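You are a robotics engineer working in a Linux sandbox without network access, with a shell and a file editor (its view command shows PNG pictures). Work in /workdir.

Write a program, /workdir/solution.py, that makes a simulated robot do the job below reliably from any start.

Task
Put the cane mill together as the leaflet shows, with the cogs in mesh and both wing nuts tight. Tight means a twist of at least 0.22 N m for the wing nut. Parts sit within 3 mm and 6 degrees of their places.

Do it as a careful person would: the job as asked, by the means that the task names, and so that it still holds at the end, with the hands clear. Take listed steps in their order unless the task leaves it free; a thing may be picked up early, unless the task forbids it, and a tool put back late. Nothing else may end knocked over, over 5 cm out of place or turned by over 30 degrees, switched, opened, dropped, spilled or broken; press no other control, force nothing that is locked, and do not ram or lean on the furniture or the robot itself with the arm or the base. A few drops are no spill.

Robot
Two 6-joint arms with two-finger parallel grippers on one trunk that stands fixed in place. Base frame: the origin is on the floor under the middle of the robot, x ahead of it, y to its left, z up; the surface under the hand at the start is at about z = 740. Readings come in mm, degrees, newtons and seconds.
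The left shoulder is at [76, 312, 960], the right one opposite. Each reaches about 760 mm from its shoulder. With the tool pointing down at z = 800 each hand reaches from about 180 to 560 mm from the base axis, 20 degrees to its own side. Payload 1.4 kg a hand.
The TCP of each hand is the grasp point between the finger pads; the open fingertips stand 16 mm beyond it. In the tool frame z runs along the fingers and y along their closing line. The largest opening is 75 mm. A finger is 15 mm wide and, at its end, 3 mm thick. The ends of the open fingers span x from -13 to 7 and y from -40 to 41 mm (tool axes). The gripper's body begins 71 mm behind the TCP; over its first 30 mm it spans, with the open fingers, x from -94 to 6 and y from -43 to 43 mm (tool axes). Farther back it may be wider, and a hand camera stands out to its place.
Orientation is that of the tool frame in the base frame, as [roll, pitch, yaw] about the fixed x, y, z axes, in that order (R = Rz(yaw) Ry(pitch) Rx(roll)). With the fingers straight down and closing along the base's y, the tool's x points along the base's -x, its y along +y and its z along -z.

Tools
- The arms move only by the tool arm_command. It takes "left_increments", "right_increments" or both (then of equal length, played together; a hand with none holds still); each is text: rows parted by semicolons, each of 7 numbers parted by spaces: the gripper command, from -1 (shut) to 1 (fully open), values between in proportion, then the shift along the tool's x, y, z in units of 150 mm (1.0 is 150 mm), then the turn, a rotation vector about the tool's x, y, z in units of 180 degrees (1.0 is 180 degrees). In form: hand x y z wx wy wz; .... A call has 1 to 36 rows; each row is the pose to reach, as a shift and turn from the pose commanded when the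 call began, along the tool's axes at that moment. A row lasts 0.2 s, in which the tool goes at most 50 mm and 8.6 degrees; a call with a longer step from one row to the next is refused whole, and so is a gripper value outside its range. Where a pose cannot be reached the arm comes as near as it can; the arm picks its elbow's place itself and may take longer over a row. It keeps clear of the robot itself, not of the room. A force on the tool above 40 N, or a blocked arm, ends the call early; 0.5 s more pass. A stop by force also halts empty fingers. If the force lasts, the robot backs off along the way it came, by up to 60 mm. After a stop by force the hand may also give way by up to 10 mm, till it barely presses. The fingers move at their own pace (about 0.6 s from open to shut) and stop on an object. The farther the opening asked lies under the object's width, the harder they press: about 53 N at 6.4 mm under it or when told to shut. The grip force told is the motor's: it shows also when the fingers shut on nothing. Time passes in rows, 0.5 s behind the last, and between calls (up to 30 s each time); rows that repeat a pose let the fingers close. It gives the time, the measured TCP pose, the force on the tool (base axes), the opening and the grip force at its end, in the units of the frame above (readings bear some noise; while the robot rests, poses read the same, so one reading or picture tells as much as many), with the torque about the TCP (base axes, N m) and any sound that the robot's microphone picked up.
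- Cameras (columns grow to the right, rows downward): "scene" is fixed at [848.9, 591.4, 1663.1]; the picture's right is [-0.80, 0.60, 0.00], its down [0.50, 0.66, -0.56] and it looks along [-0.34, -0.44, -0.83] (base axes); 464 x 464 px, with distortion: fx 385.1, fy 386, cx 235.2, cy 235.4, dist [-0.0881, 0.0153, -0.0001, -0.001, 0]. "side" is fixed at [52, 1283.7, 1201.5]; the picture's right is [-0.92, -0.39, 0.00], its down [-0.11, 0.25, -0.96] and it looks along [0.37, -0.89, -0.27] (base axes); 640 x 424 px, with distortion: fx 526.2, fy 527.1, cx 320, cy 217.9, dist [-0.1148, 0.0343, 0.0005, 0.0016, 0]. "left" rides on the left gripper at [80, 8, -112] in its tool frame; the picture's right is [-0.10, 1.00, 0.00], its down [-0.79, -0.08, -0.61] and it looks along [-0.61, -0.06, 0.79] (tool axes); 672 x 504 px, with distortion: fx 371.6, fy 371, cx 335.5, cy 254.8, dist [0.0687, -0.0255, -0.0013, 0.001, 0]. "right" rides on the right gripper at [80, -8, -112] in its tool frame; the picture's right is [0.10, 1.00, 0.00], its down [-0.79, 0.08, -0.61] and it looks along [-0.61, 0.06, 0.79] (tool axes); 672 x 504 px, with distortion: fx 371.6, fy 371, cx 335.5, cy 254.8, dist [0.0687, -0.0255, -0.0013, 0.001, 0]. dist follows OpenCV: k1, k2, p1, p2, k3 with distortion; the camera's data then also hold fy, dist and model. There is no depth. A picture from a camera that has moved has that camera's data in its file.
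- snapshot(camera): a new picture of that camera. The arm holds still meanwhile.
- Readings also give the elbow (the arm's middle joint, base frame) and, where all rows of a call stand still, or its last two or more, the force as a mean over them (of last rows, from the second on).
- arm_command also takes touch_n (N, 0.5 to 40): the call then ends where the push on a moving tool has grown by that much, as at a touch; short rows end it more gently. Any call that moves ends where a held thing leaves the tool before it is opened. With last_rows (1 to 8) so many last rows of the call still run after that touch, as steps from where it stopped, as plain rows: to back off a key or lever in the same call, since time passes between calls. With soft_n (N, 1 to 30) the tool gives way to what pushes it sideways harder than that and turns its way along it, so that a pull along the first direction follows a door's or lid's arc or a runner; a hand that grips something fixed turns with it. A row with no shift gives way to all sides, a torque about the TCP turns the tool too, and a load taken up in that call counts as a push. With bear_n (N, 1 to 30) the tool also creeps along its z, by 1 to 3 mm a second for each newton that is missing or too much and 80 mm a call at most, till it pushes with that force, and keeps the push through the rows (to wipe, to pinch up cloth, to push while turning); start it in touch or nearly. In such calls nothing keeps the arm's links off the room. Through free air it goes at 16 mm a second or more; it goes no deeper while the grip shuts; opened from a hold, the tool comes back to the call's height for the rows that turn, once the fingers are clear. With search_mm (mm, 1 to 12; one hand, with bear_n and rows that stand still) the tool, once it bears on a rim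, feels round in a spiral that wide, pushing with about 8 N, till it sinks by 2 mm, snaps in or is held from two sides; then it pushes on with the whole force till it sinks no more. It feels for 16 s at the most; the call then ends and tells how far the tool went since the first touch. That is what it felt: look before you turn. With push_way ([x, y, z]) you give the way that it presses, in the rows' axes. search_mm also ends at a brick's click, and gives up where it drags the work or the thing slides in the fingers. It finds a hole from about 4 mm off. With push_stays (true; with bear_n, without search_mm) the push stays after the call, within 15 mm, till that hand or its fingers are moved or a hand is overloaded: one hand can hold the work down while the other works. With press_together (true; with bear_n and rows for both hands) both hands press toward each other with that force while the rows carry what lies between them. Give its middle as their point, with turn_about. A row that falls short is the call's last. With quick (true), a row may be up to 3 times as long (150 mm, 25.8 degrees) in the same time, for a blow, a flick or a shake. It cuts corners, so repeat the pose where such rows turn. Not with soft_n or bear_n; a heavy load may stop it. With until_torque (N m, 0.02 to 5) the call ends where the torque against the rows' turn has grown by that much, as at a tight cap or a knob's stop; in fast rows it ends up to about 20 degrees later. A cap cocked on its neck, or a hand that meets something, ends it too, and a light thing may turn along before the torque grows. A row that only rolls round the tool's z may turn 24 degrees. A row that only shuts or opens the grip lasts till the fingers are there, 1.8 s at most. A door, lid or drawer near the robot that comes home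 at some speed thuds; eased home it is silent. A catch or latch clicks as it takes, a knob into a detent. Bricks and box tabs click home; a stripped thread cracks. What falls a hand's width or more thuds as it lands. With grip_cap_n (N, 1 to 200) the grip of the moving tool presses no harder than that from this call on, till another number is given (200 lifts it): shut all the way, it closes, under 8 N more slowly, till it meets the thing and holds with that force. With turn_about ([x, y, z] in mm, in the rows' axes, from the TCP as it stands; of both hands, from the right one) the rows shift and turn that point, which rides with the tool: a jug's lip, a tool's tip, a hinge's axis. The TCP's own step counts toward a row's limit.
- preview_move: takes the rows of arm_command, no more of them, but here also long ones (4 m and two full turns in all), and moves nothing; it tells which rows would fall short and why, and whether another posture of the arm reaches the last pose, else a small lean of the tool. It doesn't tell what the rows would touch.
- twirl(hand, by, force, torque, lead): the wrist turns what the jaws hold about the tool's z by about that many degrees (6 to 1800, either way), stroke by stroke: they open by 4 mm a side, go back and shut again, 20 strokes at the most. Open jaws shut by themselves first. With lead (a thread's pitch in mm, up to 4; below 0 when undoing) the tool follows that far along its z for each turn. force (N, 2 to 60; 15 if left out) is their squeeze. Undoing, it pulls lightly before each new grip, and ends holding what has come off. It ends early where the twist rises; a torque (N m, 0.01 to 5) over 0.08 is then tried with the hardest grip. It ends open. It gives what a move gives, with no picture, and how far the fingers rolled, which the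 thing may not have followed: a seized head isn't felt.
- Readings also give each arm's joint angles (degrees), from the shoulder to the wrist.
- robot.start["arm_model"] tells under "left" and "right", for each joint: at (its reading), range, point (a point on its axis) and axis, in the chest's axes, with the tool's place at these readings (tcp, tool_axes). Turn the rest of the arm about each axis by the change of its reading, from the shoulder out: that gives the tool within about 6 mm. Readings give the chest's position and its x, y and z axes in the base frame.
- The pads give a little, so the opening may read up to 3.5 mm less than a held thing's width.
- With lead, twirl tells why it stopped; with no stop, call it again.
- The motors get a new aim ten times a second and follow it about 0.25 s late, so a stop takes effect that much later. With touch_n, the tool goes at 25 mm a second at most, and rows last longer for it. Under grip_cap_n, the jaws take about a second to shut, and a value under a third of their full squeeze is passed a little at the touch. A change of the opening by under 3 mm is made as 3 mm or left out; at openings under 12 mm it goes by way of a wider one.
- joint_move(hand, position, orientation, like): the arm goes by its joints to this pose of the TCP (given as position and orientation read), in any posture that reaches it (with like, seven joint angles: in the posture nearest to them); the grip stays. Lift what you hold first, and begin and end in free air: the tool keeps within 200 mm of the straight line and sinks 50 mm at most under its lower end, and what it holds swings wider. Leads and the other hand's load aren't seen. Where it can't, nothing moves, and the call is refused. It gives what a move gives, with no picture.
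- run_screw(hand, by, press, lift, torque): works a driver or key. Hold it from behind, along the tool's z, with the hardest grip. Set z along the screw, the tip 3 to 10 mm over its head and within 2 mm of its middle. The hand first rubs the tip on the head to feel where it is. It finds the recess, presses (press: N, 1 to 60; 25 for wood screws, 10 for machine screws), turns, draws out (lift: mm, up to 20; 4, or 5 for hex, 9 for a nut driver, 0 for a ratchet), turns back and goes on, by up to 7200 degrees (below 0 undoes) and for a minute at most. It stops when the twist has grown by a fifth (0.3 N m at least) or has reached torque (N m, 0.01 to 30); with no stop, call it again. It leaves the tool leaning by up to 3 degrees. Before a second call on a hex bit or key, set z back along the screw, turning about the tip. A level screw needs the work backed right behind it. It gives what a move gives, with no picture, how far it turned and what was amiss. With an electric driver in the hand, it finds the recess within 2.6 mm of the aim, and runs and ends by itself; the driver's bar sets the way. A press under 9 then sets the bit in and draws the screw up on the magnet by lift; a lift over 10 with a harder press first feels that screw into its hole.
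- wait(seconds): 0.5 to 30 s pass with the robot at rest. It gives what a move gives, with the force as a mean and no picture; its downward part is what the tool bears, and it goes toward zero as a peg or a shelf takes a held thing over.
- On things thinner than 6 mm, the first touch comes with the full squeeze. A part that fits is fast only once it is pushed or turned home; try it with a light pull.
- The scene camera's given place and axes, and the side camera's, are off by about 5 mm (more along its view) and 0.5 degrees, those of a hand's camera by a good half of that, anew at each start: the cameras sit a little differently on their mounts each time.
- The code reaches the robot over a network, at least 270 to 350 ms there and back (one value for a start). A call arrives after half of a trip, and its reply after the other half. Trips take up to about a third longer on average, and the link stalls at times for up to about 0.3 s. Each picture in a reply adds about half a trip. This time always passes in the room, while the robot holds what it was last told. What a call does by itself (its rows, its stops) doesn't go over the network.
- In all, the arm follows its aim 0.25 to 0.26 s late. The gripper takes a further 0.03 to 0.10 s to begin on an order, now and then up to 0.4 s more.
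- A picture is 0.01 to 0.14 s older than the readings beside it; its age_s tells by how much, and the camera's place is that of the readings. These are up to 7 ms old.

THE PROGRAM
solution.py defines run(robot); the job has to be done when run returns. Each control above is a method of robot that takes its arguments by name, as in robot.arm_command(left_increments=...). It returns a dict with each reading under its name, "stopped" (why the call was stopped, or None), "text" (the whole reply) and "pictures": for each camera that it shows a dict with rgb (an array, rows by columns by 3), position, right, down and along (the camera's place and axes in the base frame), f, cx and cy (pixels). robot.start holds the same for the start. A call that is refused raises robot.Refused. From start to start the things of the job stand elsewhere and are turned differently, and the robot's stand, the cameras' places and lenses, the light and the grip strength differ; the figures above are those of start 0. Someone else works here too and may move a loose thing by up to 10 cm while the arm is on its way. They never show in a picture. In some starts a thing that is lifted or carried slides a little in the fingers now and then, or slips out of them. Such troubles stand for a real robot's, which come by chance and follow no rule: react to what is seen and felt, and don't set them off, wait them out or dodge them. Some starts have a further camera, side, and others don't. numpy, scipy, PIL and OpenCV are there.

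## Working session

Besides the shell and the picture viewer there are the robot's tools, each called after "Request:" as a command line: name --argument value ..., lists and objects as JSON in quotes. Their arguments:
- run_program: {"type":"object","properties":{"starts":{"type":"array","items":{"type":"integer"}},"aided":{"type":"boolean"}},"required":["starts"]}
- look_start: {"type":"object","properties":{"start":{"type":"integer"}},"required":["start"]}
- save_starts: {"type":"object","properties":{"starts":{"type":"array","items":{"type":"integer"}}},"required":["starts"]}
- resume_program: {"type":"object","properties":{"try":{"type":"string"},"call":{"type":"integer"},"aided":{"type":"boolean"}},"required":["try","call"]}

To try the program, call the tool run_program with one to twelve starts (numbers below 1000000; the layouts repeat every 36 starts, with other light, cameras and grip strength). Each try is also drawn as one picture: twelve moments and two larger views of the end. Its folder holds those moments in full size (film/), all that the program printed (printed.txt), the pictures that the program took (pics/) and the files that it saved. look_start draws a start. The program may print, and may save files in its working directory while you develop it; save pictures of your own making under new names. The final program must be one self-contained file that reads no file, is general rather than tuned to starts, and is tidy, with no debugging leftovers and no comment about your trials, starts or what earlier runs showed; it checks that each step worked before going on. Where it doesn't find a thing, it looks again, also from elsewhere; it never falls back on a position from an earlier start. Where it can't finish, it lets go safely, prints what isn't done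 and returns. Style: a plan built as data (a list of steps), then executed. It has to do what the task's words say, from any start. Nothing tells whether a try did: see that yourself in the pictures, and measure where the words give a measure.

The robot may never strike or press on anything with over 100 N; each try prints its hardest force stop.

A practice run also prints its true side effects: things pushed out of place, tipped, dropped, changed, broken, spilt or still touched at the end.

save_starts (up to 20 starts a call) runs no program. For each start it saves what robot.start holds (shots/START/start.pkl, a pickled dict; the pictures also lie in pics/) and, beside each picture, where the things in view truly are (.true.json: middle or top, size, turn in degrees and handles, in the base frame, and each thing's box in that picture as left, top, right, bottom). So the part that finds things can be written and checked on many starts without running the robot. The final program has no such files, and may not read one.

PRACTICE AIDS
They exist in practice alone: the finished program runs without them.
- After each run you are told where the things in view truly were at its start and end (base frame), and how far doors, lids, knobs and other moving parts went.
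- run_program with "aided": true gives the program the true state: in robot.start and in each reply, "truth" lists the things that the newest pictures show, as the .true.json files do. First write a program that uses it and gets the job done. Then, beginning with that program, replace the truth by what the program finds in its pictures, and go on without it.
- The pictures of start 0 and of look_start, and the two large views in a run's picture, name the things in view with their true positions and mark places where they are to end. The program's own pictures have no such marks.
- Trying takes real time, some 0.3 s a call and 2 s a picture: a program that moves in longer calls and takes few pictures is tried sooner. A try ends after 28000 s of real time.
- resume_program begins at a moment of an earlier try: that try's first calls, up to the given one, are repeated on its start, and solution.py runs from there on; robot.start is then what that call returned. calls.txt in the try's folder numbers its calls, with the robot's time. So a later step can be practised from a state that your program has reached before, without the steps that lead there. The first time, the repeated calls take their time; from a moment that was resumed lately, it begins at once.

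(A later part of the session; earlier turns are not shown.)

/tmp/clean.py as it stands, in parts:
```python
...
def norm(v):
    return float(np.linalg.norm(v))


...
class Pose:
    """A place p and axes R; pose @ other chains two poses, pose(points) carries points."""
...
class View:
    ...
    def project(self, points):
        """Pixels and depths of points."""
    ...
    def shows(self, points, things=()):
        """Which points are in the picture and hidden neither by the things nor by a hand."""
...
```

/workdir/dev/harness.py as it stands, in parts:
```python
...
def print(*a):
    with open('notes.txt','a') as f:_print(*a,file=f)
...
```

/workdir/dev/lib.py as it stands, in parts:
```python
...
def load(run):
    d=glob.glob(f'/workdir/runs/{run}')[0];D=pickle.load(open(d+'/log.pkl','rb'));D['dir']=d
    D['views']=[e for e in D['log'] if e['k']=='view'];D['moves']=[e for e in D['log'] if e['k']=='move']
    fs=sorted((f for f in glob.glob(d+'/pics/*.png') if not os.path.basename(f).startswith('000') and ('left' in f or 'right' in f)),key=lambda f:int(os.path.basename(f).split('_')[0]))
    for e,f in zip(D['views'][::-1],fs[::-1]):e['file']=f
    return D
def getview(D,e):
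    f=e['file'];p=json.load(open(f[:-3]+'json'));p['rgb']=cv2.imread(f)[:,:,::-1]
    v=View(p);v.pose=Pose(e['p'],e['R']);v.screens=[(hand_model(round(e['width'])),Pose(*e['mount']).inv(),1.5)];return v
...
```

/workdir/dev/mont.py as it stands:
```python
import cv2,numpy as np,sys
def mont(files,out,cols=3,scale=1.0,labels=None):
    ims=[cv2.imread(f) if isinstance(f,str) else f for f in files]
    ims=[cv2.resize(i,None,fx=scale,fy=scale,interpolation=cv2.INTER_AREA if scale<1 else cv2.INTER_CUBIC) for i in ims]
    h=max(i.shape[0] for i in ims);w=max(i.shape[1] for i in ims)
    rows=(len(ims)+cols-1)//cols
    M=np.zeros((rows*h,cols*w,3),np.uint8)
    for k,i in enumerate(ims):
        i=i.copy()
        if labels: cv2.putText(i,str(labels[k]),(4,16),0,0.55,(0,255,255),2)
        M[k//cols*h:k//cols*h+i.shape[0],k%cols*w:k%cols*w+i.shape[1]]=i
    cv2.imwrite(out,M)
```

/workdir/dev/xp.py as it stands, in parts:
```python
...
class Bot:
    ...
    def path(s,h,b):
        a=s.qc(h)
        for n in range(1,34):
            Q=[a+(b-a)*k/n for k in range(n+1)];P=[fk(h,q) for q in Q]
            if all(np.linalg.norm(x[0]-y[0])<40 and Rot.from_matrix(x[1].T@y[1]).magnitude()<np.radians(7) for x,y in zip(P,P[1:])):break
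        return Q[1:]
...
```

```bash
cd /workdir/src; cat b_solids.py d_vision.py
```

```text
# ------------------------------------------------------------------------------ solid models

def spread(count):
    return (np.arange(count) + 0.5) / count


class Block:
    """A convex solid with flat faces. Edges that lie lower than floor are not looked for."""

    def __init__(self, corners, weight=1.0, floor=-np.inf, step=3.0):
        self.corners = np.array(corners, float)
        planes = ConvexHull(self.corners).equations
        self.planes = planes[np.unique(np.round(planes, 4) + 0.0, axis=0, return_index=True)[1]]
        on = np.abs(self.corners @ self.planes[:, :3].T + self.planes[:, 3]) < 1e-3
        points, tangents, faces = [np.zeros((0, 3))], [np.zeros((0, 3))], [np.zeros((0, 2), int)]
        for i, j in itertools.combinations(range(len(self.corners)), 2):
            shared = np.flatnonzero(on[i] & on[j])
            a, b = self.corners[i], self.corners[j]
            if weight and len(shared) >= 2 and max(a[2], b[2]) > floor:
                count = max(1, int(norm(b - a) / step + 0.37))
                points.append(a + np.outer(spread(count), b - a))
                tangents.append(np.tile((b - a) / norm(b - a), (count, 1)))
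                faces.append(np.tile(shared[:2], (count, 1)))
        self.points, self.tangents = np.vstack(points), np.vstack(tangents)
        self.faces, self.weight = np.vstack(faces), weight

    def edges(self, eye):
        facing = self.planes[:, :3] @ eye + self.planes[:, 3] > 0
        fronts = facing[self.faces].sum(1)
        return self.points, self.tangents, self.weight * np.choose(fronts, [0.0, 1.0, 0.6])


class Rim:
    """A level circle that shows as an edge and hides nothing, such as the mouth of a hole.

    One that is sunk under the face at z is put where it seems to lie on that face.
    """
    planes = corners = None

    def __init__(self, radius, z, at=(0, 0), weight=1.0, step=2.0, faces_up=True, sunk=0.0):
        angles = 2 * np.pi * spread(int(np.clip(2 * np.pi * radius / step + 0.37, 10, 60)))
        self.outward = np.c_[np.cos(angles), np.sin(angles), 0 * angles]
        self.points = self.outward * radius + (*at, z)
        self.tangents = np.cross(UP, self.outward)
        self.weight, self.sense, self.sunk = weight, 1 if faces_up else -1, sunk

    def edges(self, eye):
        over = self.sense * (eye[2] - self.points[0, 2])
        seeming = self.points + (eye - self.points) * (1, 1, 0) * self.sunk / (max(over, 20) + self.sunk)
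        return seeming, self.tangents, np.full(len(self.points), self.weight * (over > 0))


class Wire:
    """A bent line that shows as an edge from everywhere and hides nothing."""
    planes = corners = None

    def __init__(self, bends, weight=1.0, step=2.0):
        points, tangents = [], []
        for a, b in zip(np.array(bends[:-1], float), np.array(bends[1:], float)):
            count = max(2, int(norm(b - a) / step + 0.37))
            points.append(a + np.outer(spread(count), b - a))
            tangents.append(np.tile((b - a) / norm(b - a), (count, 1)))
        self.points, self.tangents, self.weight = np.vstack(points), np.vstack(tangents), weight

    def edges(self, eye):
        return self.points, self.tangents, np.full(len(self.points), self.weight)


class Round:
    """An upright cylinder or cone; weights are those of its lower rim, outline and upper rim."""

    def __init__(self, radius, low, high, at=(0, 0), top_radius=None, weights=(0, 1, 1), step=2.5):
        self.radii = vec(radius, top_radius or radius)
        self.low, self.high, self.at, self.weights = low, high, vec(*at, 0), weights
        self.rims = [Rim(r, z, at, step=step) for r, z in zip(self.radii, (low, high))]
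        self.slope = (self.radii[0] - self.radii[1]) / (high - low)
        self.levels = spread(max(1, int((high - low) / step + 0.37)))
        angles = 2 * np.pi * spread(12)
        ring = np.c_[np.cos(angles), np.sin(angles), 0 * angles]
        self.corners = np.vstack([self.at + ring * r + z * UP for r, z in zip(self.radii, (low, high))])
        normals = (ring + self.slope * UP) / np.hypot(1, self.slope)
        offsets = -np.einsum("ij,ij->i", normals, self.at + ring * radius * 0.966 + low * UP)
        self.planes = np.vstack([np.c_[normals, offsets], [0, 0, 1, -high], [0, 0, -1, low]])

    def edges(self, eye):
        found = []
        for rim, weight, sense in zip(self.rims, self.weights[::2], (-1, 1)):
            sight = eye - rim.points
            wall = np.einsum("ij,ij->i", rim.outward + self.slope * UP, sight) > 0
            fronts = wall.astype(int) + (sense * sight[:, 2] > 0)
            found.append((rim.points, rim.tangents, weight * np.choose(fronts, [0.0, 1.0, 0.6])))
        sight = eye - self.at - self.low * UP
        cosine = (self.radii[0] - self.slope * sight[2]) / max(norm(sight[:2]), 1e-6)
        for sense in (-1, 1):
            angle = np.arctan2(sight[1], sight[0]) + sense * np.arccos(np.clip(cosine, -1, 1))
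            out = vec(np.cos(angle), np.sin(angle), 0)
            a = self.at + out * self.radii[0] + self.low * UP
            b = self.at + out * self.radii[1] + self.high * UP
            count = len(self.levels)
            found.append((a + np.outer(self.levels, b - a), np.tile((b - a) / norm(b - a), (count, 1)),
                          np.full(count, self.weights[1] * (abs(cosine) < 1))))
        return [np.concatenate(column) for column in zip(*found)]


def box(xs, ys, zs, **options):
    return Block(list(itertools.product(xs, ys, zs)), **options)


class Model:
    """The shapes that make up one thing, in its own frame."""

    def __init__(self, *shapes):
        self.shapes = shapes
        self.solids = [shape for shape in shapes if shape.planes is not None]
        self.corners = np.vstack([solid.corners for solid in self.solids])
        most = max(len(solid.planes) for solid in self.solids)
        self.planes = np.array([np.resize(solid.planes, (most, 4)) for solid in self.solids])
        self.middle = (self.corners.min(0) + self.corners.max(0)) / 2
        self.radius = np.linalg.norm(self.corners - self.middle, axis=1).max()

    def edges(self, eye):
        """Points, tangents and weights of the edges that face an eye."""
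        return [np.concatenate(column) for column in zip(*(s.edges(eye) for s in self.shapes))]

    def hides(self, eye, points, grown=-0.25):
        """Which points lie in or behind this thing, seen from the eye."""
        rays = points - eye
        share = np.clip(rays @ (self.middle - eye) / np.einsum("ij,ij->i", rays, rays), 0, 1)
        hidden = np.linalg.norm(eye + rays * share[:, None] - self.middle, axis=1) < self.radius + 3
        if hidden.any():
            outside = (self.planes[..., :3] @ eye + self.planes[..., 3] - grown)[..., None]
            rate = self.planes[..., :3] @ rays[hidden].T
            cross = -outside / np.where(np.abs(rate) < 1e-9, 1e-9, rate)
            enter = np.where(rate <= -1e-9, cross, 0).max(1)
            leave = np.where(rate > -1e-9, cross, 1).min(1)
            hidden[hidden] = (np.maximum(enter, 0) < np.minimum(leave, 1)).any(0)
        return hidden

    def gaps(self, points):
        """How far each point lies outside this thing (a little less near its corners)."""
        return (self.planes[..., :3] @ points.T + self.planes[..., 3:]).max(1).min(0)

    def body(self):
        """The biggest of the solids."""
        return Model(max(self.solids, key=lambda solid: np.ptp(solid.corners, axis=0).prod()))

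    def paint(self):
        """Some points inside the body, whose colour in a picture stands for the thing's."""
        points = self.body.skin(self.body.radius / 6)
        return self.body.middle + 0.7 * (points[::len(points) // 80 + 1] - self.body.middle)

    @functools.lru_cache(None)
    def skin(self, step):
        """Points that cover the surface at about this spacing."""
        low, high = self.corners.min(0), self.corners.max(0)
        axes = [np.linspace(a, b, int((b - a) / step) + 2) for a, b in zip(low, high)]
        grid = np.stack(np.meshgrid(*axes), -1).reshape(-1, 3)
        heights = self.planes[..., :3] @ grid.T + self.planes[..., 3:]
        solid = heights.max(1).argmin(0)
        heights = heights[solid, :, np.arange(len(grid))]
        gaps, normals = heights.max(1), self.planes[solid, heights.argmax(1), :3]
        points = (grid - normals * gaps[:, None])[np.abs(gaps) < 0.55 * step]
        return np.vstack([points[self.gaps(points) < 0.3], self.corners])


# ---------------------------------------------------------------------------------- pictures

def sample(image, uv):
    """The image's values at the places uv (any shape that ends in 2)."""
    flat = np.asarray(uv, np.float32).reshape(-1, 2)
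    width = 1024
    grid = np.resize(flat, (len(flat) // width + 1, width, 2))
    values = cv2.remap(image, grid, None, cv2.INTER_LINEAR, borderMode=cv2.BORDER_REPLICATE)
    return values.reshape(-1, *image.shape[2:])[:len(flat)].reshape(uv.shape[:-1] + image.shape[2:])


class View:
    """A picture, its lens and the pose of its camera (x right, y down, z along)."""

    def __init__(self, picture):
        self.rgb = np.asarray(picture["rgb"])
        self.focal = vec(picture["f"], picture.get("fy", picture["f"]))
        self.centre = vec(picture["cx"], picture["cy"])
        self.dist = np.array(picture.get("dist", np.zeros(5)), float)
        u, _, v = np.linalg.svd(np.array([picture["right"], picture["down"], picture["along"]], float).T)
        self.pose = Pose(picture["position"], u @ v)
        self.size = vec(*self.rgb.shape[1::-1])
        self.screens, self.table_tint = [], None

    @property
    @functools.lru_cache(3)
    def light(self):
        return cv2.GaussianBlur(self.rgb.astype(np.float32) ** 2 / 255, (0, 0), 0.6)

    def project(self, points):
        """Pixels and depths of points."""
        local = (points - self.pose.p) @ self.pose.R
        depth = local[..., 2]
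        x, y = np.moveaxis(np.clip(local[..., :2] / np.maximum(depth, 1)[..., None], -1.3, 1.3), -1, 0)
        k1, k2, p1, p2, k3 = self.dist
        r2 = x * x + y * y
        gain = 1 + r2 * (k1 + r2 * (k2 + r2 * k3))
        uv = np.stack([x * gain + 2 * p1 * x * y + p2 * (r2 + 2 * x * x),
                       y * gain + p1 * (r2 + 2 * y * y) + 2 * p2 * x * y], -1)
        return uv * self.focal + self.centre, depth

    def rays(self, uv):
        """Unit directions through pixels."""
        lens = np.array([[self.focal[0], 0, self.centre[0]], [0, self.focal[1], self.centre[1]], [0, 0, 1]])
        flat = cv2.undistortPoints(np.asarray(uv, float).reshape(-1, 1, 2), lens, self.dist)[:, 0]
        rays = np.c_[flat, np.ones(len(flat))] @ self.pose.R.T
        return rays / np.linalg.norm(rays, axis=1, keepdims=True)

    def on_level(self, uv, z):
        rays = self.rays(uv)
        return self.pose.p + rays * ((z - self.pose.p[2]) / np.minimum(rays[:, 2], -1e-3))[:, None]

    def frames(self, points, margin=4):
        uv, depth = self.project(points)
        return (depth > 20) & (uv > margin).all(-1) & (uv < self.size - 1 - margin).all(-1)

    def shows(self, points, things=()):
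        """Which points are in the picture and hidden neither by the things nor by a hand."""
        seen = self.frames(points)
        covers = [(thing.model, thing.pose, -0.25) for thing in things]
        for model, pose, grown in covers + [(m, self.pose @ p, g) for m, p, g in self.screens]:
            if seen.any():
                back = pose.inv()
                seen[seen] = ~model.hides(back(self.pose.p), back(points[seen]), grown)
        return seen

    def across(self, points, tangents):
        """Pixels of edge points, the edges' normals in the picture and the foreshortening."""
        uv, depth = self.project(points)
        along = self.project(points + 0.1 * tangents)[0] - uv
        length = np.maximum(np.linalg.norm(along, axis=-1, keepdims=True), 1e-9)
        return uv, along[..., ::-1] / length * (1, -1), length[..., 0] * depth * 10 / self.focal[0]

    def edge_profiles(self, uv, normals, reach):
        """The strength of an edge at each half pixel within reach of the places uv."""
        offsets = np.arange(-reach - 1, reach + 1.01, 0.5)
        sideways = normals[:, ::-1] * (1, -1)
        grid = (uv[:, None, None] + offsets[:, None, None] * normals[:, None, None]
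                + vec(-2, -1, 0, 1, 2)[:, None] * sideways[:, None, None])
        lines = sample(self.light, grid).mean(2)
        slope = (lines[:, 4:] - lines[:, :-4]) * 0.25 + (lines[:, 3:-1] - lines[:, 1:-3]) * 0.5
        colour = slope - slope.mean(2, keepdims=True)
        tone = np.sqrt(255 * lines.mean((1, 2)) + 64)[:, None]
        gain = 765 / (tone * np.sqrt(tone + 6))
        return offsets[2:-2], gain * np.sqrt((slope ** 2).mean(2) + 4 * (colour ** 2).mean(2))

    @functools.lru_cache(6)
    def edge_layers(self):
        """For six directions of the normal, how surely (up to 255) each pixel lies on an edge."""
        tone = np.sqrt(255 * cv2.blur(self.light.mean(2), (5, 5)) + 64)
        slopes = np.array([cv2.Sobel(self.light, -1, *order, ksize=3, scale=1 / 8) for order in ((1, 0), (0, 1))])
        slopes = 2 * slopes - slopes.mean(3, keepdims=True)
        slopes *= (765 / (tone * np.sqrt(tone + 6)))[..., None]
        xx, xy, yy = ((slopes[i] * slopes[j]).mean(2) for i, j in ((0, 0), (0, 1), (1, 1)))
        layers = []
        for c, s in [rot_z(30 * k)[:2, 0].tolist() for k in range(6)]:
            across = c * c * xx + 2 * c * s * xy + s * s * yy
            layers.append(np.uint8(255 * (across / (xx + yy + 1e-3)) ** 2 * saturate(np.sqrt(np.abs(across)))))
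        return layers

    @functools.lru_cache(8)
    def edge_maps(self, blur):
        """The same for an edge within blur pixels."""
        square = np.ones((2 * (blur // 2) + 1,) * 2, np.uint8)
        return np.array([cv2.GaussianBlur(cv2.dilate(layer, square), (0, 0), 0.5 * blur) for layer in self.edge_layers()])

    @functools.lru_cache(3)
    def tints(self):
        """Each pixel's redness, blueness and brightness, as logarithms against the bare table."""
        red, green, blue = cv2.split(0.5 * cv2.log(self.light + 0.25))
        tints = np.dstack([red - green, blue - green, green])
        if self.table_tint is None:
            spots = np.array(list(itertools.product(range(280, 840, 12), range(-560, 560, 12), [TABLE])), float)
            table = sample(tints, self.project(spots[self.shows(spots)])[0])
            table = table[(np.abs(table[:, :2] - (0.08, -0.12)) < (0.16, 0.25)).all(1)]
            self.table_tint = np.median(table, axis=0) if len(table) > 20 else np.float32([0.08, -0.12, 2])
        return tints - self.table_tint

    @functools.lru_cache(6)
    def likeness(self, kind):
        """From 0 to 1, how much each pixel has the colour of this kind of thing."""
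        inside = [np.minimum(tint - low, high - tint) / soft
                  for tint, (low, high), soft in zip(cv2.split(self.tints()), COLOURS[kind], (0.08, 0.08, 0.25))]
        return np.clip(0.5 + np.min(inside, 0), 0, 1) * (self.bores() if kind == "wing nut" else 1)

    def bores(self):
        """From 0 to 1, how surely each pixel is near a dark spot with bright pixels all round it."""
        tone, line = self.tints()[..., 2], np.ones((1, 23), np.uint8)
        slant = np.eye(17, dtype=np.uint8)
        closed = [cv2.morphologyEx(tone, cv2.MORPH_CLOSE, np.ascontiguousarray(element))
                  for element in (line, line.T, slant, slant[::-1])]
        depth = cv2.GaussianBlur(np.min(closed, 0) - tone, (0, 0), 1.0)
        return cv2.dilate(np.clip((depth - 0.35) / 0.4, 0, 1), cv2.getStructuringElement(cv2.MORPH_ELLIPSE, (15, 15)))


class Thing:
    """A part or fixture: its kind, its model and where it is believed to be."""

    def __init__(self, kind, pose, model=None):
        self.kind, self.pose, self.model = kind, pose, model or MODELS[kind]
        self.seat = None        # once it is built in, the pose that it should have
        self.haunts = []        # while it is carried, the poses that it comes from and goes to


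def visible_edges(view, thing, scene):
    """The thing's edge points that the view shows, with tangents and weights, in its own frame."""
    points, tangents, weights = thing.model.edges(thing.pose.inv()(view.pose.p))
    keep = weights > 0
    others = [other for other in scene if other is not thing]
    keep[keep] = view.shows(thing.pose(points[keep]), [thing] + others)
    return points[keep], tangents[keep], weights[keep]


def visible_faces(view, thing, scene):
    """Points of the thing's body that the view shows, in its own frame."""
    points = thing.model.paint
    return points[view.shows(thing.pose(points), [other for other in scene if other is not thing])]


def saturate(strength):
    return strength ** 2 / (strength ** 2 + 4.0 ** 2)


def match_edges(view, points, tangents, reach):
    """For model edge points, the likeliest picture edge: normals, offsets and confidences."""
    uv, normals, length = view.across(points, tangents)
    offsets, strength = view.edge_profiles(uv, normals, np.ceil(reach * 2 + 1))
    before, here, after = strength[:, :-2], strength[:, 1:-1], strength[:, 2:]
    peak = (here >= before) & (here > after)
    places = offsets[1:-1] + 0.25 * np.clip((before - after) / np.minimum(before - 2 * here + after, -1e-6), -1, 1)
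    merit = peak * saturate(here) * here ** 0.25 * np.exp(-0.5 * (places / reach) ** 2)
    best = np.arange(len(uv)), merit.argmax(1)
    return uv, normals, places[best], peak[best] * saturate(here[best]) * np.minimum(1, 1.5 * length)


def edge_slopes(view, points, normals):
    """How many pixels each edge point moves across its edge per mm along the base's axes."""
    uv = view.project(points)[0]
    return np.stack([np.einsum("ij,ij->i", view.project(points + 0.05 * axis)[0] - uv, normals)
                     for axis in np.eye(3)], 1) / 0.05


def step_slopes(slopes, points, pivot):
    """The same for a step (shift, turn) of a pose at the pivot."""
    return np.c_[slopes, np.cross(points - pivot, slopes) * np.pi / 180]
```

```bash
cd /workdir/src; cat e_fit.py g_find.py
```

```text
# ----------------------------------------------------------------------------------- fitting

def loose(*sigmas, axes=np.eye(3)):
    """The spread of a pose: how far it may shift along, and turn about, each of the axes."""
    return (np.kron(np.eye(2), axes) * sigmas)[:, np.flatnonzero(sigmas)]


def hinged(scope, lever):
    """The same spread, where its turns go about a point from which the lever leads to the pose."""
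    shifts, turns = np.split(scope, 2)
    return np.vstack([shifts + np.cross(np.radians(turns), lever, axis=0), turns])


def set_poses(poses):
    for owner, pose in poses.items():
        owner.pose = pose


def best_of(results):
    """Of results that begin with their merit, the best one."""
    return max(results, key=lambda result: result[0])


def fit(views, things, scene, spreads, reaches, rider=None):
    """Moves the views and things that have a spread until the things' edges meet the pictures'.

    The rider is a thing in the hand of the first view: it moves along with that.
    Returns how much the pictures told about each of them, as an information matrix of its step.
    """
    starts = {owner: owner.pose for owner in spreads}
    columns = {owner: slice(6 * k, 6 * k + 6) for k, owner in enumerate(spreads)}
    basis = block_diag(*spreads.values())
    if rider:
        basis[columns[rider]] += hinged(basis[columns[views[0]]], rider.pose.p - views[0].pose.p)
    amounts, edges = np.zeros(basis.shape[1]), {}
    for count, reach in enumerate(reaches):
        told, pull = np.zeros((len(basis), len(basis))), np.zeros(len(basis))
        for view, thing in itertools.product(views, things):
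            if count % 3 == 0:
                edges[view, thing] = visible_edges(view, thing, scene)
            points, tangents, weights = edges[view, thing]
            if len(points) < 4:
                continue
            points = thing.pose(points)
            _, normals, offsets, trust = match_edges(view, points, tangents @ thing.pose.R.T, reach)
            slopes, rates = edge_slopes(view, points, normals), np.zeros((len(points), len(basis)))
            for owner, sense in ((thing, 1), (view, -1)):
                if owner in spreads:
                    rates[:, columns[owner]] = sense * step_slopes(slopes, points, owner.pose.p)
            weights = weights * trust / (1 + (offsets / (0.6 * reach)) ** 2) ** 2 / 0.8 ** 2
            told += rates.T @ (rates * weights[:, None])
            pull += rates.T @ (weights * offsets)
        amounts += np.linalg.solve(basis.T @ told @ basis + np.eye(len(amounts)), basis.T @ pull - amounts)
        set_poses({owner: starts[owner].nudged((basis @ amounts)[columns[owner]]) for owner in spreads})
    return {owner: told[part, part] for owner, part in columns.items()}


def edge_support(views, thing, scene):
    """The share of the thing's visible edges that the pictures confirm, and how many there are."""
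    met = total = 0.0
    for view in views:
        points, tangents, weights = visible_edges(view, thing, scene)
        if len(points):
            _, _, offsets, trust = match_edges(view, thing.pose(points), tangents @ thing.pose.R.T, 1.0)
            met += weights @ (trust * np.exp(-0.5 * (offsets / 0.8) ** 2))
            total += weights.sum()
    return met / (total + 3), total


def stepped_pixels(view, thing, points, steps):
    """Where points of the thing come to lie in the picture after each of the small steps."""
    points = thing.pose(points)
    pixels = view.project(points)[0]
    return [np.clip(pixels[:, k] + 0.5 + steps @ step_slopes(
        edge_slopes(view, points, np.eye(2)[[k] * len(points)]), points, thing.pose.p).T,
        0, view.size[k] - 1).astype(int) for k in (1, 0)]


def step_scores(views, thing, scene, steps, blur):
    """For each step of the thing, how well the pictures show its edges and its colour."""
    edges, colours, edge_count, colour_count = np.zeros(len(steps)), np.zeros(len(steps)), 3.0, 3.0
    for view in views:
        points, tangents, weights = visible_edges(view, thing, scene)
        if len(points) < 4:
            continue
        some = slice(None, None, len(points) // 120 + 1)
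        points, tangents, weights = points[some], tangents[some], weights[some] * some.step
        normals = view.across(thing.pose(points), tangents @ thing.pose.R.T)[1]
        layers = np.round(np.arctan2(normals[:, 1], normals[:, 0]) * 6 / np.pi).astype(int) % 6
        edges += view.edge_maps(blur)[(layers, *stepped_pixels(view, thing, points, steps))] @ weights
        edge_count += weights.sum()
        points = visible_faces(view, thing, scene)
        if len(points):
            colours += view.likeness(thing.kind)[tuple(stepped_pixels(view, thing, points, steps))].sum(1)
            colour_count += len(points)
    return edges / 255 / edge_count + 0.5 * colours / colour_count


def search(views, thing, scene, scope, blurs):
    """Tries many poses within the scope, more narrowly each round; returns the best score."""
    dice = np.random.default_rng(0)
    count = 60 * scope.shape[1] ** 2
    for blur in blurs:
        steps = np.vstack([np.zeros(6), dice.uniform(-1, 1, (count, scope.shape[1])) @ scope.T])
        scores = step_scores(views, thing, scene, steps * (blur / blurs[0]) ** 1.3, blur)
        thing.pose = thing.pose.nudged(steps[scores.argmax()] * (blur / blurs[0]) ** 1.3)
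    return scores.max()


# ------------------------------------------------------------------------ finding the things

LONG = 55.0                     # a body of a greater radius shows its direction by its colour alone
GROUNDS = ("bed", "rack", "beam")
DEPTHS = (0, -5, 5, -11, 11)    # how much farther from a hand's camera a thing may be than it is thought


def ground(scene, points):
    """The height of what a thing would rest on at each of these places."""
    heights = np.full(len(points), TABLE)
    for thing in scene:
        if thing.kind in GROUNDS:
            top = thing.pose(thing.model.body.corners)[:, 2].max()
            over = thing.model.body.gaps(thing.pose.inv()(points * (1, 1, 0) + (top - 5) * UP)) < 0
            heights[over] = np.maximum(heights[over], top)
    return heights


def colour_peaks(views, kind, stance, scene):
    """Poses in this stance, likeliest first, at which the views show the kind's colour and outline."""
    body = MODELS[kind].body
    middle = stance(body.middle)
    level, spacing = middle[2], 3.0
    grid = np.stack(np.meshgrid(np.arange(240, 860, spacing), np.arange(-660, 660, spacing), [level], indexing="ij"), -1)
    grid[..., 2] += ground(scene, grid.reshape(-1, 3)).reshape(grid.shape[:3])
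    votes, counts = np.zeros((2, grid.size // 3), np.float32)
    for view in views:
        seen = view.shows(grid.reshape(-1, 3), scene)
        votes[seen] += sample(view.likeness(kind), view.project(grid.reshape(-1, 3)[seen])[0]) - 0.3
        counts += seen
    votes = (votes / (counts + 0.3)).reshape(grid.shape[:2])
    steps = np.arange(-int(body.radius / spacing) - 7, int(body.radius / spacing) + 8) * spacing
    patch = np.stack(np.meshgrid(steps + middle[0], steps + middle[1], [level], indexing="ij"), -1).reshape(-1, 3)
    yaws = np.arange(0, 180, 8 if body.radius > LONG else 180)
    turned, matches = [stance.turned_about(middle, rot_z(yaw)) for yaw in yaws], []
    for pose in turned:
        gaps = body.gaps(pose.inv()(patch)).reshape(len(steps), -1)
        inside, round_about = gaps < 1, (gaps > 7) & (gaps < 20)
        stencil = inside / inside.sum() - 0.4 * round_about / round_about.sum()
        matches.append(cv2.filter2D(votes, -1, stencil, borderType=cv2.BORDER_CONSTANT))
    best, which = np.max(matches, 0), np.argmax(matches, 0)
    peaks = np.argwhere((best > 0.08) & (best == cv2.dilate(best, np.ones((7, 7), np.uint8))))
    return [turned[which[i, j]].shifted(grid[i, j, 0] - (*middle[:2], level))
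            for i, j in sorted(peaks, key=lambda peak: -best[tuple(peak)])]


def confirmation(view, thing, scene):
    """How well the view confirms the thing by its edges, less what it lacks of its colour."""
    support, count = edge_support([view], thing, scene)
    points = thing.pose(visible_faces(view, thing, scene))
    colour = sample(view.likeness(thing.kind), view.project(points)[0]).sum() / (len(points) + 1) if len(points) else 0.0
    return support * min(1.0, count / 25) + 0.4 * min(0.0, colour - 0.6)


def overlap(view, thing, scene):
    """From 0 to 1, how exactly the thing's outline holds a patch of its colour that no other thing explains."""
    eye, steps = view.pose.p, np.linspace(-1.3, 1.3, 40) * thing.model.radius
    rays = thing.pose(thing.model.middle) - eye + np.array([(x, y, 0) for x in steps for y in steps]) @ view.pose.R.T
    back, beyond = thing.pose.inv(), eye + 1.6 * rays
    inside = thing.model.hides(back(eye), back(beyond), 0)
    rivals = [other for other in scene if other.kind not in GROUNDS or COLOURS[other.kind] == COLOURS[thing.kind]]
    counts = view.shows(eye + 0.92 * rays, scene) & view.frames(beyond)
    for rival in rivals:
        counts &= ~rival.model.hides(rival.pose.inv()(eye), rival.pose.inv()(beyond), 1.0)
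    colour = sample(view.likeness(thing.kind), view.project(beyond)[0])
    return colour[inside & counts].sum() / max(np.maximum(colour, inside)[counts].sum(), 0.3 * inside.sum(), 1)


def wrong_cog(view, thing):
    """From 0 to 1, how much the view shows a roller's red where its steel teeth should be."""
    points = thing.pose([rot_z(30 * k) @ (24, 0, 76.5) for k in range(12)])
    points = points[view.shows(points, [Thing(thing.kind, thing.pose, thing.model.body)])]
    if not thing.kind.endswith("roller") or not len(points):
        return 0.0
    return sample(view.likeness(thing.kind), view.project(points)[0]).mean()


def clash(thing, scene):
    """The share of the thing's body that lies within other things."""
    points = thing.pose(thing.model.paint)
    return np.any([other.model.gaps(other.pose.inv()(points)) < -1 for other in scene], 0).mean()


def pin_down(view, thing, scene, shift, swing, depths=(0,)):
    """Fits a resting thing that is within so many mm and degrees; returns how well the view confirms it.

    It may also be farther from the camera, by about one of the depths.
    """
    pixels = shift * view.focal[0] / norm(thing.pose(thing.model.middle) - view.pose.p)
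    blurs = [blur for blur in (10, 6, 4, 2) if blur < max(0.4 * pixels, 5)]
    start, middle, count, tries = thing.pose, thing.pose(thing.model.body.middle), int(swing / 16) + 1, []
    sight = (middle - view.pose.p) / norm(middle - view.pose.p)
    plane = null_space([sight if any(depths) else UP])
    for spin in swing * (2 * spread(count) - 1):
        thing.pose = start.turned_about(middle, rot_z(spin))
        scope = np.c_[np.r_[shift * plane, 0 * plane], loose(0, 0, 0, 0, 0, swing / count)]
        tries.append((search([view], thing, scene, scope, blurs), thing.pose))
    best, tries = best_of(tries)[1], []
    for farther in depths:
        thing.pose = best.shifted(farther * sight)
        fit([view], [thing], scene, {thing: loose(4, 4, 1.5 + 0.2 * max(depths), 0.3, 0.3, 0.3 * swing / count)},
            (6,) * any(depths) + (4, 3, 2, 2, 1.5, 1, 1))
        tries.append((confirmation(view, thing, scene) - 0.002 * abs(farther), thing.pose))
    support, thing.pose = best_of(tries)
    return support


def detect(views, kind, stance, scene, count, peaks, least):
    """Up to count things of this kind that rest in this stance and are not in the scene yet.

    So many colour peaks are tried, and a thing needs the least support.
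    """
    found, body = [], MODELS[kind].body
    period = PERIODS.get(kind, 0) if abs(stance.R[2, 2]) > 0.99 else 360
    spins = (0, 180) if body.radius > LONG and period == 360 else (0,)
    for pose in colour_peaks(views, kind, stance, scene)[:peaks]:
        others, middle = scene + found, pose(body.middle)
        if any(other.model.gaps(other.pose.inv()([middle]))[0] < 5 for other in others):
            continue
        ranked = sorted(views, key=lambda view: -visibility(view, Thing(kind, pose), others))[:1 + len(spins)]
        tries = [[Thing(kind, pose.turned_about(middle, rot_z(spin))) for _ in ranked] for spin in spins]
        for things in tries:
            for view, thing in zip(ranked, things):
                thing.support = pin_down(view, thing, others, min(4 + body.radius / 3, 20),
                                         12 if body.radius > LONG else period / 2)
        things = max(tries, key=lambda things: sum(thing.support for thing in things))
        best = max(things, key=lambda thing: thing.support - 0.12 * things.index(thing))
        best.support -= clash(best, others)
        if best.support > least:
            found.append(best)
        if sum(thing.support > 0.55 for thing in found) == count:
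            break
    return sorted(found, key=lambda thing: -thing.support)[:count]


def visibility(view, thing, scene):
    """How well the view shows the thing: all of it matters more than nearness."""
    share = len(visible_faces(view, thing, scene)) / len(thing.model.paint)
    return share ** 3 * view.frames(thing.pose(thing.model.corners)).mean() ** 2 / norm(thing.pose.p - view.pose.p) ** 2
```

```bash
cd /workdir/dev; cat > /tmp/lf.py <<'E'
import sys;sys.path.insert(0,'/workdir/dev')
from lib import *
import glob
best=[]
for run in ['032_start171','032_start163','032_start149','032_start160']:
    D=load(run);L=[Pose(p,R) for k,p,R in D['things'] if k=='leaflet'][0]
    u,v=np.meshgrid(np.linspace(-215,215,1300),np.linspace(1.03,-.03,940));G=L(np.stack([u,143*v,260*v],-1))
    for e in D['views']:
        V=getview(D,e);s=V.shows(G[::40,::40].reshape(-1,3)).mean()
        best.append((s**2/norm(V.pose.p-G[470,650]),run,e['call'],V,G,e['arm']))
best.sort(key=lambda b:-b[0])
print([b[:3] for b in best[:6]])
ims=[]
for b in best[:1]:
    V,G=b[3:5];uv=V.project(G)[0].astype(np.float32);cv2.imwrite('m0.png',cv2.remap(V.rgb[:,:,::-1].copy(),uv,None,cv2.INTER_CUBIC))
E
python3 /tmp/lf.py; ls /workdir/pics | head
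```

```text
[(np.float64(0.0016734732188854258), '032_start149', 833), (np.float64(0.0016201656660141304), '032_start171', 171), (np.float64(0.0016200098713892127), '032_start171', 485), (np.float64(0.0016154910267709172), '032_start163', 909), (np.float64(0.0016139762121511634), '032_start171', 489), (np.float64(0.0016130843948265752), '032_start171', 1200)]
```

View /workdir/dev/m0.png

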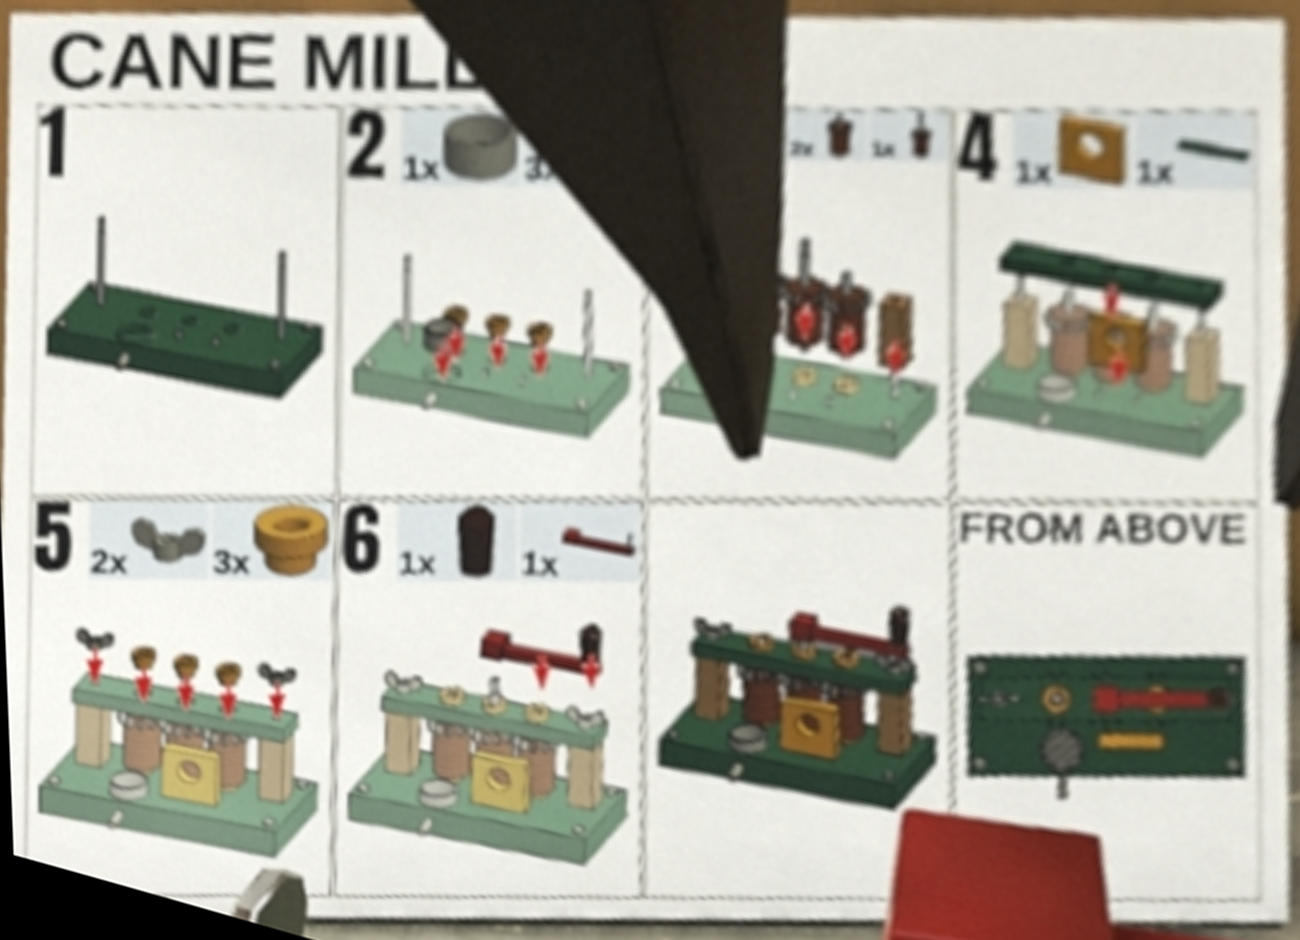

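```bash
cd /workdir; grep -n -A9 -B3 "the grip does not go into" runs/031_start134/notes.txt | cut -c1-170; grep -n -A6 "the post does not go into" runs/031_start134/notes.txt | cut -c1-170; grep -A4 "does not go into" runs/031_start135/notes.txt | cut -c1-170 | head -20
```

```text
609-    1209 2865 aimed 0.0 [ 2.4  2.6 35. ] [ 0.5 -0.6 -1. ] F [-0.7  0.4  0.5]
610-    1210 2867 sunk [ 2.2  3.7 32.9] [ 0.5 -0.6 -0.9] F [-3.6 -1.6  2.4]
611-    1211 2868 pressed [ 2.   4.2 31.4] [ 0.4 -0.6 -1. ] F [-2.6 -1.   8.3]
612:grip: the grip does not go into its place
613-    1217 2888 down [-2.6 -2.3  0.8] [-1.   0.4 -0. ] F [ 0.1 -1.   3.8]
614-    1220 2892 rests True [-4.1  2.2  1.7 -0.1  0.  -0.5]
615-    1221 2894 grip
616-    1221 2894 plan True right 4.5 [ 4.7  1.8 -8.7] 0.0 0.0 26.0
617-    1223 2903 far 0.7 [347.2  42.1 741.4]
618-    1225 2905 near 0.7 [346.5  42.  740.9]
619-    1231 2919 took 24.0 [ 1.   0.2 -1.8] [-0.1 -0.4 -0.7]
620-    1235 2930 slide 0.8
621-    1235 2930 staged [-1.9  5.3 52.1] [-1.4  0.1 -0.4] F [-3.8 -2.8 -2.3]
--
688-    1336 3120 aimed 0.0 [ 2.7  2.9 41.2] [ 0.3  0.2 -1.2] F [-1.8 -1.2  0.1]
689-    1337 3122 sunk [ 3.   3.3 26.2] [-0.9 -0.5 -1.3] F [-0.5 -0.7  1.9]
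690-    1338 3124 pressed [ 12.9 -16.3 -23.9] [-8.9 -4.5 -1.4] F [-0.3  0.   0.7]
691:grip: the grip does not go into its place
692-    1340 3129 grip
693-    1340 3129 plan True right 5.7 [ 5.5  3.4 -7.7] 0.0 0.0 26.0
694-!! heard thud
695-    1342 3134 far 0.0 [549.7 -63.9 940.3]
696-grip: the grip is not where it was
697-no checkpoint ValueError('<<run_path>.Thing object at 0x7f0968583380> is not in list')
698-    1342 3134 grip
699-    1345 3143 slide 0.1 0.1 0.1 0.1
700-    1345 3143 sought [549.7 -63.9 740. ] 0.6 493.1 -108.6 750.7 87.0
--
785-    1477 3416 aimed 0.0 [ 1.7  2.5 29.3] [0.2 0.8 0. ] F [-1.9 -0.6 -1.2]
786-    1478 3417 sunk [ 1.5  1.9 21.6] [-0.6  0.5  0.1] F [-0.8 -0.1  0.8]
787-    1479 3419 pressed [  8.  -13.2  -7.6] [-5.9 -1.7  0. ] F [ 0.2 -0.2  0.7]
788:grip: the grip does not go into its place
789-      stopped it fell short []
790-    1483 3432 grip
791-    1483 3432 plan True right 6.6 [ 6.   3.7 -7.1] 0.0 0.0 26.0
792-!! heard thud
793-    1486 3444 far 0.0 [569.2 -60.7 927.6]
794-grip: the grip is not where it was
795-    1489 3455 down [ 0.3 -1.1 -1.2] [-0.1  0.2 -0.1] F [-0.2 -0.7  1. ]
796-    1492 3459 rests False [ -7.7 -11.4  -1.6   0.    0.   -4.1]
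797-    1492 3459 grip
140:right post: the post does not go into its place
141-    323 785 down [ 0.2 -5.7 -0. ] [-0.5 -0.7  0.9] F [-0.9 -1.3  5.1]
142-    326 789 rests True [-6.9  1.3  0.2  0.1 -0.1  1.2]
143-    326 789 right post
144-    326 789 plan True right 7.4 [ 5.   0.1 -8.7] 0.0 0.0 56.0
145-    328 796 far 0.5 [344.7  41.9 738.7]
146-    330 799 near 0.4 [344.3  42.2 739.3]
beam: the beam does not go into its place
    499 1157 down [-1.8 -0.6  0.3] [-0.2  0.2  0.1] F [-0.7  1.3  2. ]
    502 1161 rests True [-0.4  1.7  0.4 -0.3 -0.1  0.3]
    502 1161 beam
    502 1161 plan True left 19.5 [ 0.2 -6.4 -7.7] -15.0 0.0 11.0
--
beam: the beam does not go into its place
    634 1438 down [-1.5 -0.9  0.2] [-0.   0.1  0.2] F [-1.2  1.1  1.3]
    637 1442 rests True [-1.2  1.9  0.4 -0.3 -0.   0.2]
    638 1444 beam
    638 1444 plan True left 19.4 [ 0.2 -6.4 -7.7] -15.0 0.0 11.0
--
beam: the beam does not go into its place
    766 1718 down [-1.2 -0.   0.3] [-0.   0.2 -0.1] F [-2.   1.2  2.1]
    769 1721 rests True [-0.4  1.1  0.4 -0.3 -0.1 -0.1]
    770 1723 beam
    770 1723 plan True left 19.5 [ 0.2 -6.4 -7.7] -15.0 0.0 11.0
--
beam: the beam does not go into its place
    900 2000 down [-0.6 -1.8  0.2] [-0.3 -0.  -0.1] F [-0.8  0.8  1.8]
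```

```bash
cd /workdir; for r in 032_start163 032_start171; do echo == $r; sed -n '/ right roller$/,/ left post square$/p' runs/$r/notes.txt | grep -E "roller|looked|aimed|pressed|home|left" | cut -c1-150;  sed -n '/ right upper bush$/,$p' runs/$r/notes.txt | grep -E "bush$|crank|looked|square|left \[" | cut -c1-190; done
```

```text
== 032_start163
    209 544 right roller
    209 544 plan True left 5.8 [ 4.5 -4.6 -7.7] 0.0 0.0 104.0
    228 594 looked [-0.9  1.7 26.7] [ 0.1 -0.   0.2] F [ 0.9 -1.3 -1.2] [-0.1  0.4  0.2  0.6  0.5  0. ]
    229 600 aimed 0.0 [ 1.5  3.2 27.4] [ 0.4 -0.5 -0.1] F [-0.8  0.7 -2.2]
    231 605 pressed [-1.4 -1.5  0.2] [-1.6  0.8 -0.1] F [ 0.7 -1.2 -0.5]
    235 609 left [-0.5  0.1  0.5 -0.2  0.3 -0.1] 0.5 0.3 0.3 0.2 0.4 0.2
    235 609 drive roller
    235 609 plan True left 4.9 [ 3.6 -2.1 -9.1] 0.0 0.0 106.0
    254 656 looked [-1.8  6.6 25.6] [ 0.7 -0.1  0.2] F [-3.6  2.4 -3.8] [-0.4  0.1  0.4  0.4  0.5  0. ]
    257 668 aimed 0.0 [ 1.8  4.6 25.8] [ 0.4 -0.9 -0.1] F [ 1.9 -1.4 -2.4]
    259 672 pressed [-0.6 -1.   0.4] [-1.7  0.1 -0.2] F [-1.2  1.1 -0.7]
    263 676 left [ 1.4  1.2  0.5  0.2 -0.3  1.9] 0.6 0.3 0.3 0.2 0.5 0.3
    263 676 left roller
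    263 676 plan True left 5.0 [ 3.1 -1.5 -9.4] 0.0 0.0 104.0
    281 719 looked [-2.5 -0.3 24.1] [-0.3 -0.3  0.5] F [-4.7  1.5 -3.7] [-0.7 -0.2  0.3  0.5  0.3  0. ]
    282 725 aimed 0.0 [ 1.8  4.1 25.8] [ 0.4 -1.1  0.4] F [-0.7  0.7 -3.4]
    284 729 pressed [-0.8 -1.   0.4] [-1.8 -0.   0.3] F [0.3 0.2 0.7]
    288 733 left [-0.   0.4  0.7  0.1 -0.1  0.4] 0.6 0.3 0.3 0.2 0.5 0.2
    288 733 left post square
    761 1914 right upper bush
    779 1970 looked [-1.6 -0.3 24.5] [-0.7  0.8 -0.6] F [ 3.2 -2.   0.9] [-0.5  0.3  0.5 -0.2  0.3 -2. ] [0.5 0.2 0.2 0.  0.  0. ]
    787 1987 left [-0.4 -0.1  0.8  0.1  0.2  0. ] 0.7 0.2 0.2 0.1 0.6 0.1
    787 1987 middle upper bush
    805 2036 looked [ 0.3 -2.3 55.8] [-0.8  0.5 -0.5] F [ 3.8 -2.3  0.1] [1.3 1.1 0.5 0.2 0.  3.2] [ 0.5  0.5  0.4  0.   0.  -0.2]
    815 2057 left [ 0.2 -0.5  1.   0.4  0.3 -0. ] 0.6 0.2 0.2 0.1 0.5 0.2
    815 2057 left upper bush
    832 2101 looked [-1.   0.8 25.9] [-0.3  0.4 -0.1] F [-0.3  0.3  1.1] [-0.7  0.1  0.9 -0.1 -0.3  0.6] [ 0.3  0.4  0.5 -0.   0.  -0.1]
    844 2124 looked [-1.1 -1.5 26.4] [-0.2  0.4 -0. ] F [-0.4  0.3  0.2] [-0.6  0.2  0.9 -0.2 -0.2  0.3] [ 0.4  0.2  0.5 -0.   0.  -0. ]
    852 2140 left [ 0.4  1.4  0.6 -0.1  0.1  0. ] 0.6 0.2 0.2 0.1 0.6 0.1
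    852 2140 crank
    856 2152 square end 0.5 0.2 0.2 [-1.4 -0.   0.4 -0.1  0.2  3.8]
    858 2158 square end 1.1 0.6 0.4 [-0.3 -2.2 -0.9 -0.3  0.2  5.9]
    893 2238 looked [-2.4  1.5 24.8] [0.1 0.6 2.8] F [ 4.8 -1.6 -0.4] [ 1.2  0.9  0.4  0.2 -0.2 -2.1]
    902 2257 left [ 0.3  0.7  1.6  1.5 -1.1 -0.6] 0.5 0.3 0.2 0.1 0.5 0.1
    902 2257 crank square
    906 2269 square 0.7 -6.2
    921 2305 square 0.6 -1.3
    938 2346 looked [-0.8 -2.5 41. ] [-0.4 -0.   0.4] F [3.3 1.6 1. ] [ 2.3  1.2  0.6  1.  -0.7  1.5]
    947 2363 left [-1.4  0.9  2.2  1.6 -0.5  0. ] 0.6 0.5 0.2 0.1 0.5 0.1
    947 2363 crank still square
    950 2373 square 0.6 -0.2
== 032_start171
    214 568 right roller
    214 568 plan True left 5.6 [ 5.4 -3.5 -7.7] 0.0 0.0 104.0
    233 620 looked [-1.4  0.4 25.6] [-0.1 -0.1 -0.1] F [ 0.5  0.1 -0.6] [-0.4  0.2  0.3  0.1  0.6 -0. ]
    236 632 aimed 0.0 [ 1.5  3.8 27.1] [ 0.5 -0.6 -0.1] F [-0.2  0.  -2.1]
    238 636 pressed [-1.6 -1.9 -0.2] [-1.6  0.7 -0.3] F [-0.6  1.1  1.3]
    242 640 left [-0.2  0.9  0.4 -0.1  0.2  0.6] 0.4 0.3 0.2 0.2 0.4 0.2
    242 640 drive roller
    242 640 plan True left 5.2 [ 4.4 -2.4 -8.7] 0.0 0.0 106.0
    261 687 looked [-0.5  1.8 25.6] [ 0.2 -0.3  0.3] F [-3.7  1.8 -4.1] [-0.4  0.8  0.   0.4  0.3 -0. ]
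    262 694 aimed 0.0 [ 1.8  3.  26.5] [ 0.4 -0.8  0. ] F [-2.   1.4 -3.3]
    264 698 pressed [-0.9 -1.8 -0.1] [-1.7  0.4 -0. ] F [-0.4  0.3  1. ]
    268 703 left [ 0.   0.2 -0.1 -0.6  0.3  1.5] 0.5 0.3 0.3 0.2 0.4 0.2
    268 703 left roller
    268 703 plan True left 6.2 [ 4.1 -1.  -9.1] 0.0 0.0 104.0
    286 748 looked [-3.   1.4 26.4] [-0.2 -0.2  0.1] F [-5.   2.4 -3.5] [-0.1 -0.1  0.5  0.5  0.1  0. ]
    288 757 aimed 0.0 [ 1.8  4.1 27.8] [ 0.3 -1.1 -0.2] F [ 0.2  0.  -1.8]
    290 762 pressed [-1.2 -2.   0.4] [-2.2  0.1 -0.2] F [-1.7  0.9 -0.6]
    294 766 left [-1.5  0.2  0.4  0.3  0.3 -0.9] 0.5 0.3 0.2 0.2 0.4 0.1
    294 766 left post square
    1031 2620 right upper bush
    1049 2674 looked [ 0.3 -3.5 22.8] [-0.6  0.4 -0.7] F [ 2.9 -2.8 -0.5] [ 0.   1.1  0.6 -0.1  0.3 -0.7] [1.  0.9 0.3 0.  0.  0.2]
    1056 2689 left [-0.1  0.2  0.4 -0.1  0.1  0. ] 0.5 0.1 0.1 0.0 0.4 0.1
    1056 2689 middle upper bush
    1074 2739 looked [-2.3 -2.7 53.5] [-1.   0.7 -0.1] F [ 3.2 -2.3  0.1] [-0.3  0.8 -0.  -0.1 -0.   0.7] [ 1.   1.3  0.3 -0.   0.   0.2]
    1087 2765 left [-0.5 -0.2  0.9  0.4 -0.5  0. ] 0.6 0.2 0.3 0.1 0.5 0.2
    1087 2765 left upper bush
    1106 2811 looked [-1.  -1.4 23. ] [-0.6  0.4  0.2] F [ 0.7 -0.1  0. ] [-1.4  0.4  0.4 -0.5  0.3  0.9] [ 1.1  1.5  0.3 -0.   0.   0.2]
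    1115 2829 left [ 0.1 -0.6  0.4  0.2 -0.5 -0. ] 0.5 0.1 0.1 0.1 0.4 0.1
    1115 2829 crank
    1119 2842 square end 0.4 0.2 0.4 [-0.4  0.6  4.  -0.   0.1  1.9]
    1121 2847 square end 0.9 0.5 0.7 [-0.6  0.3  1.1 -0.1 -0.   1.9]
    1158 2940 looked [-2.7 -2.6 21.9] [-1.   0.3  0.2] F [ 4.  -2.5 -0.4] [-0.3  1.   0.  -0.4  0.3 -0.4]
    1165 2954 looked [-0.8 -0.9 21.2] [-0.6  0.2  0.3] F [ 3.4 -1.8  0.7] [-0.4  1.2 -0.  -0.6  0.4 -0.8]
    1172 2968 left [ 0.7 -1.6  1.5  1.7 -1.1 -1.2] 0.4 0.2 0.1 0.1 0.4 0.2
    1172 2968 crank square
    1175 2980 square 0.7 -0.8
    1193 3024 looked [-1.1  0.1 38.7] [-0.8 -0.3  0.3] F [3.3 1.7 0.7] [ 2.2  4.1  0.3  2.1 -1.4  1. ]
    1201 3039 left [-1.1 -0.2  0.9  1.7  0.  -0. ] 0.5 0.3 0.2 0.0 0.4 0.1
    1201 3039 crank still square
    1205 3050 square 0.7 0.0
```

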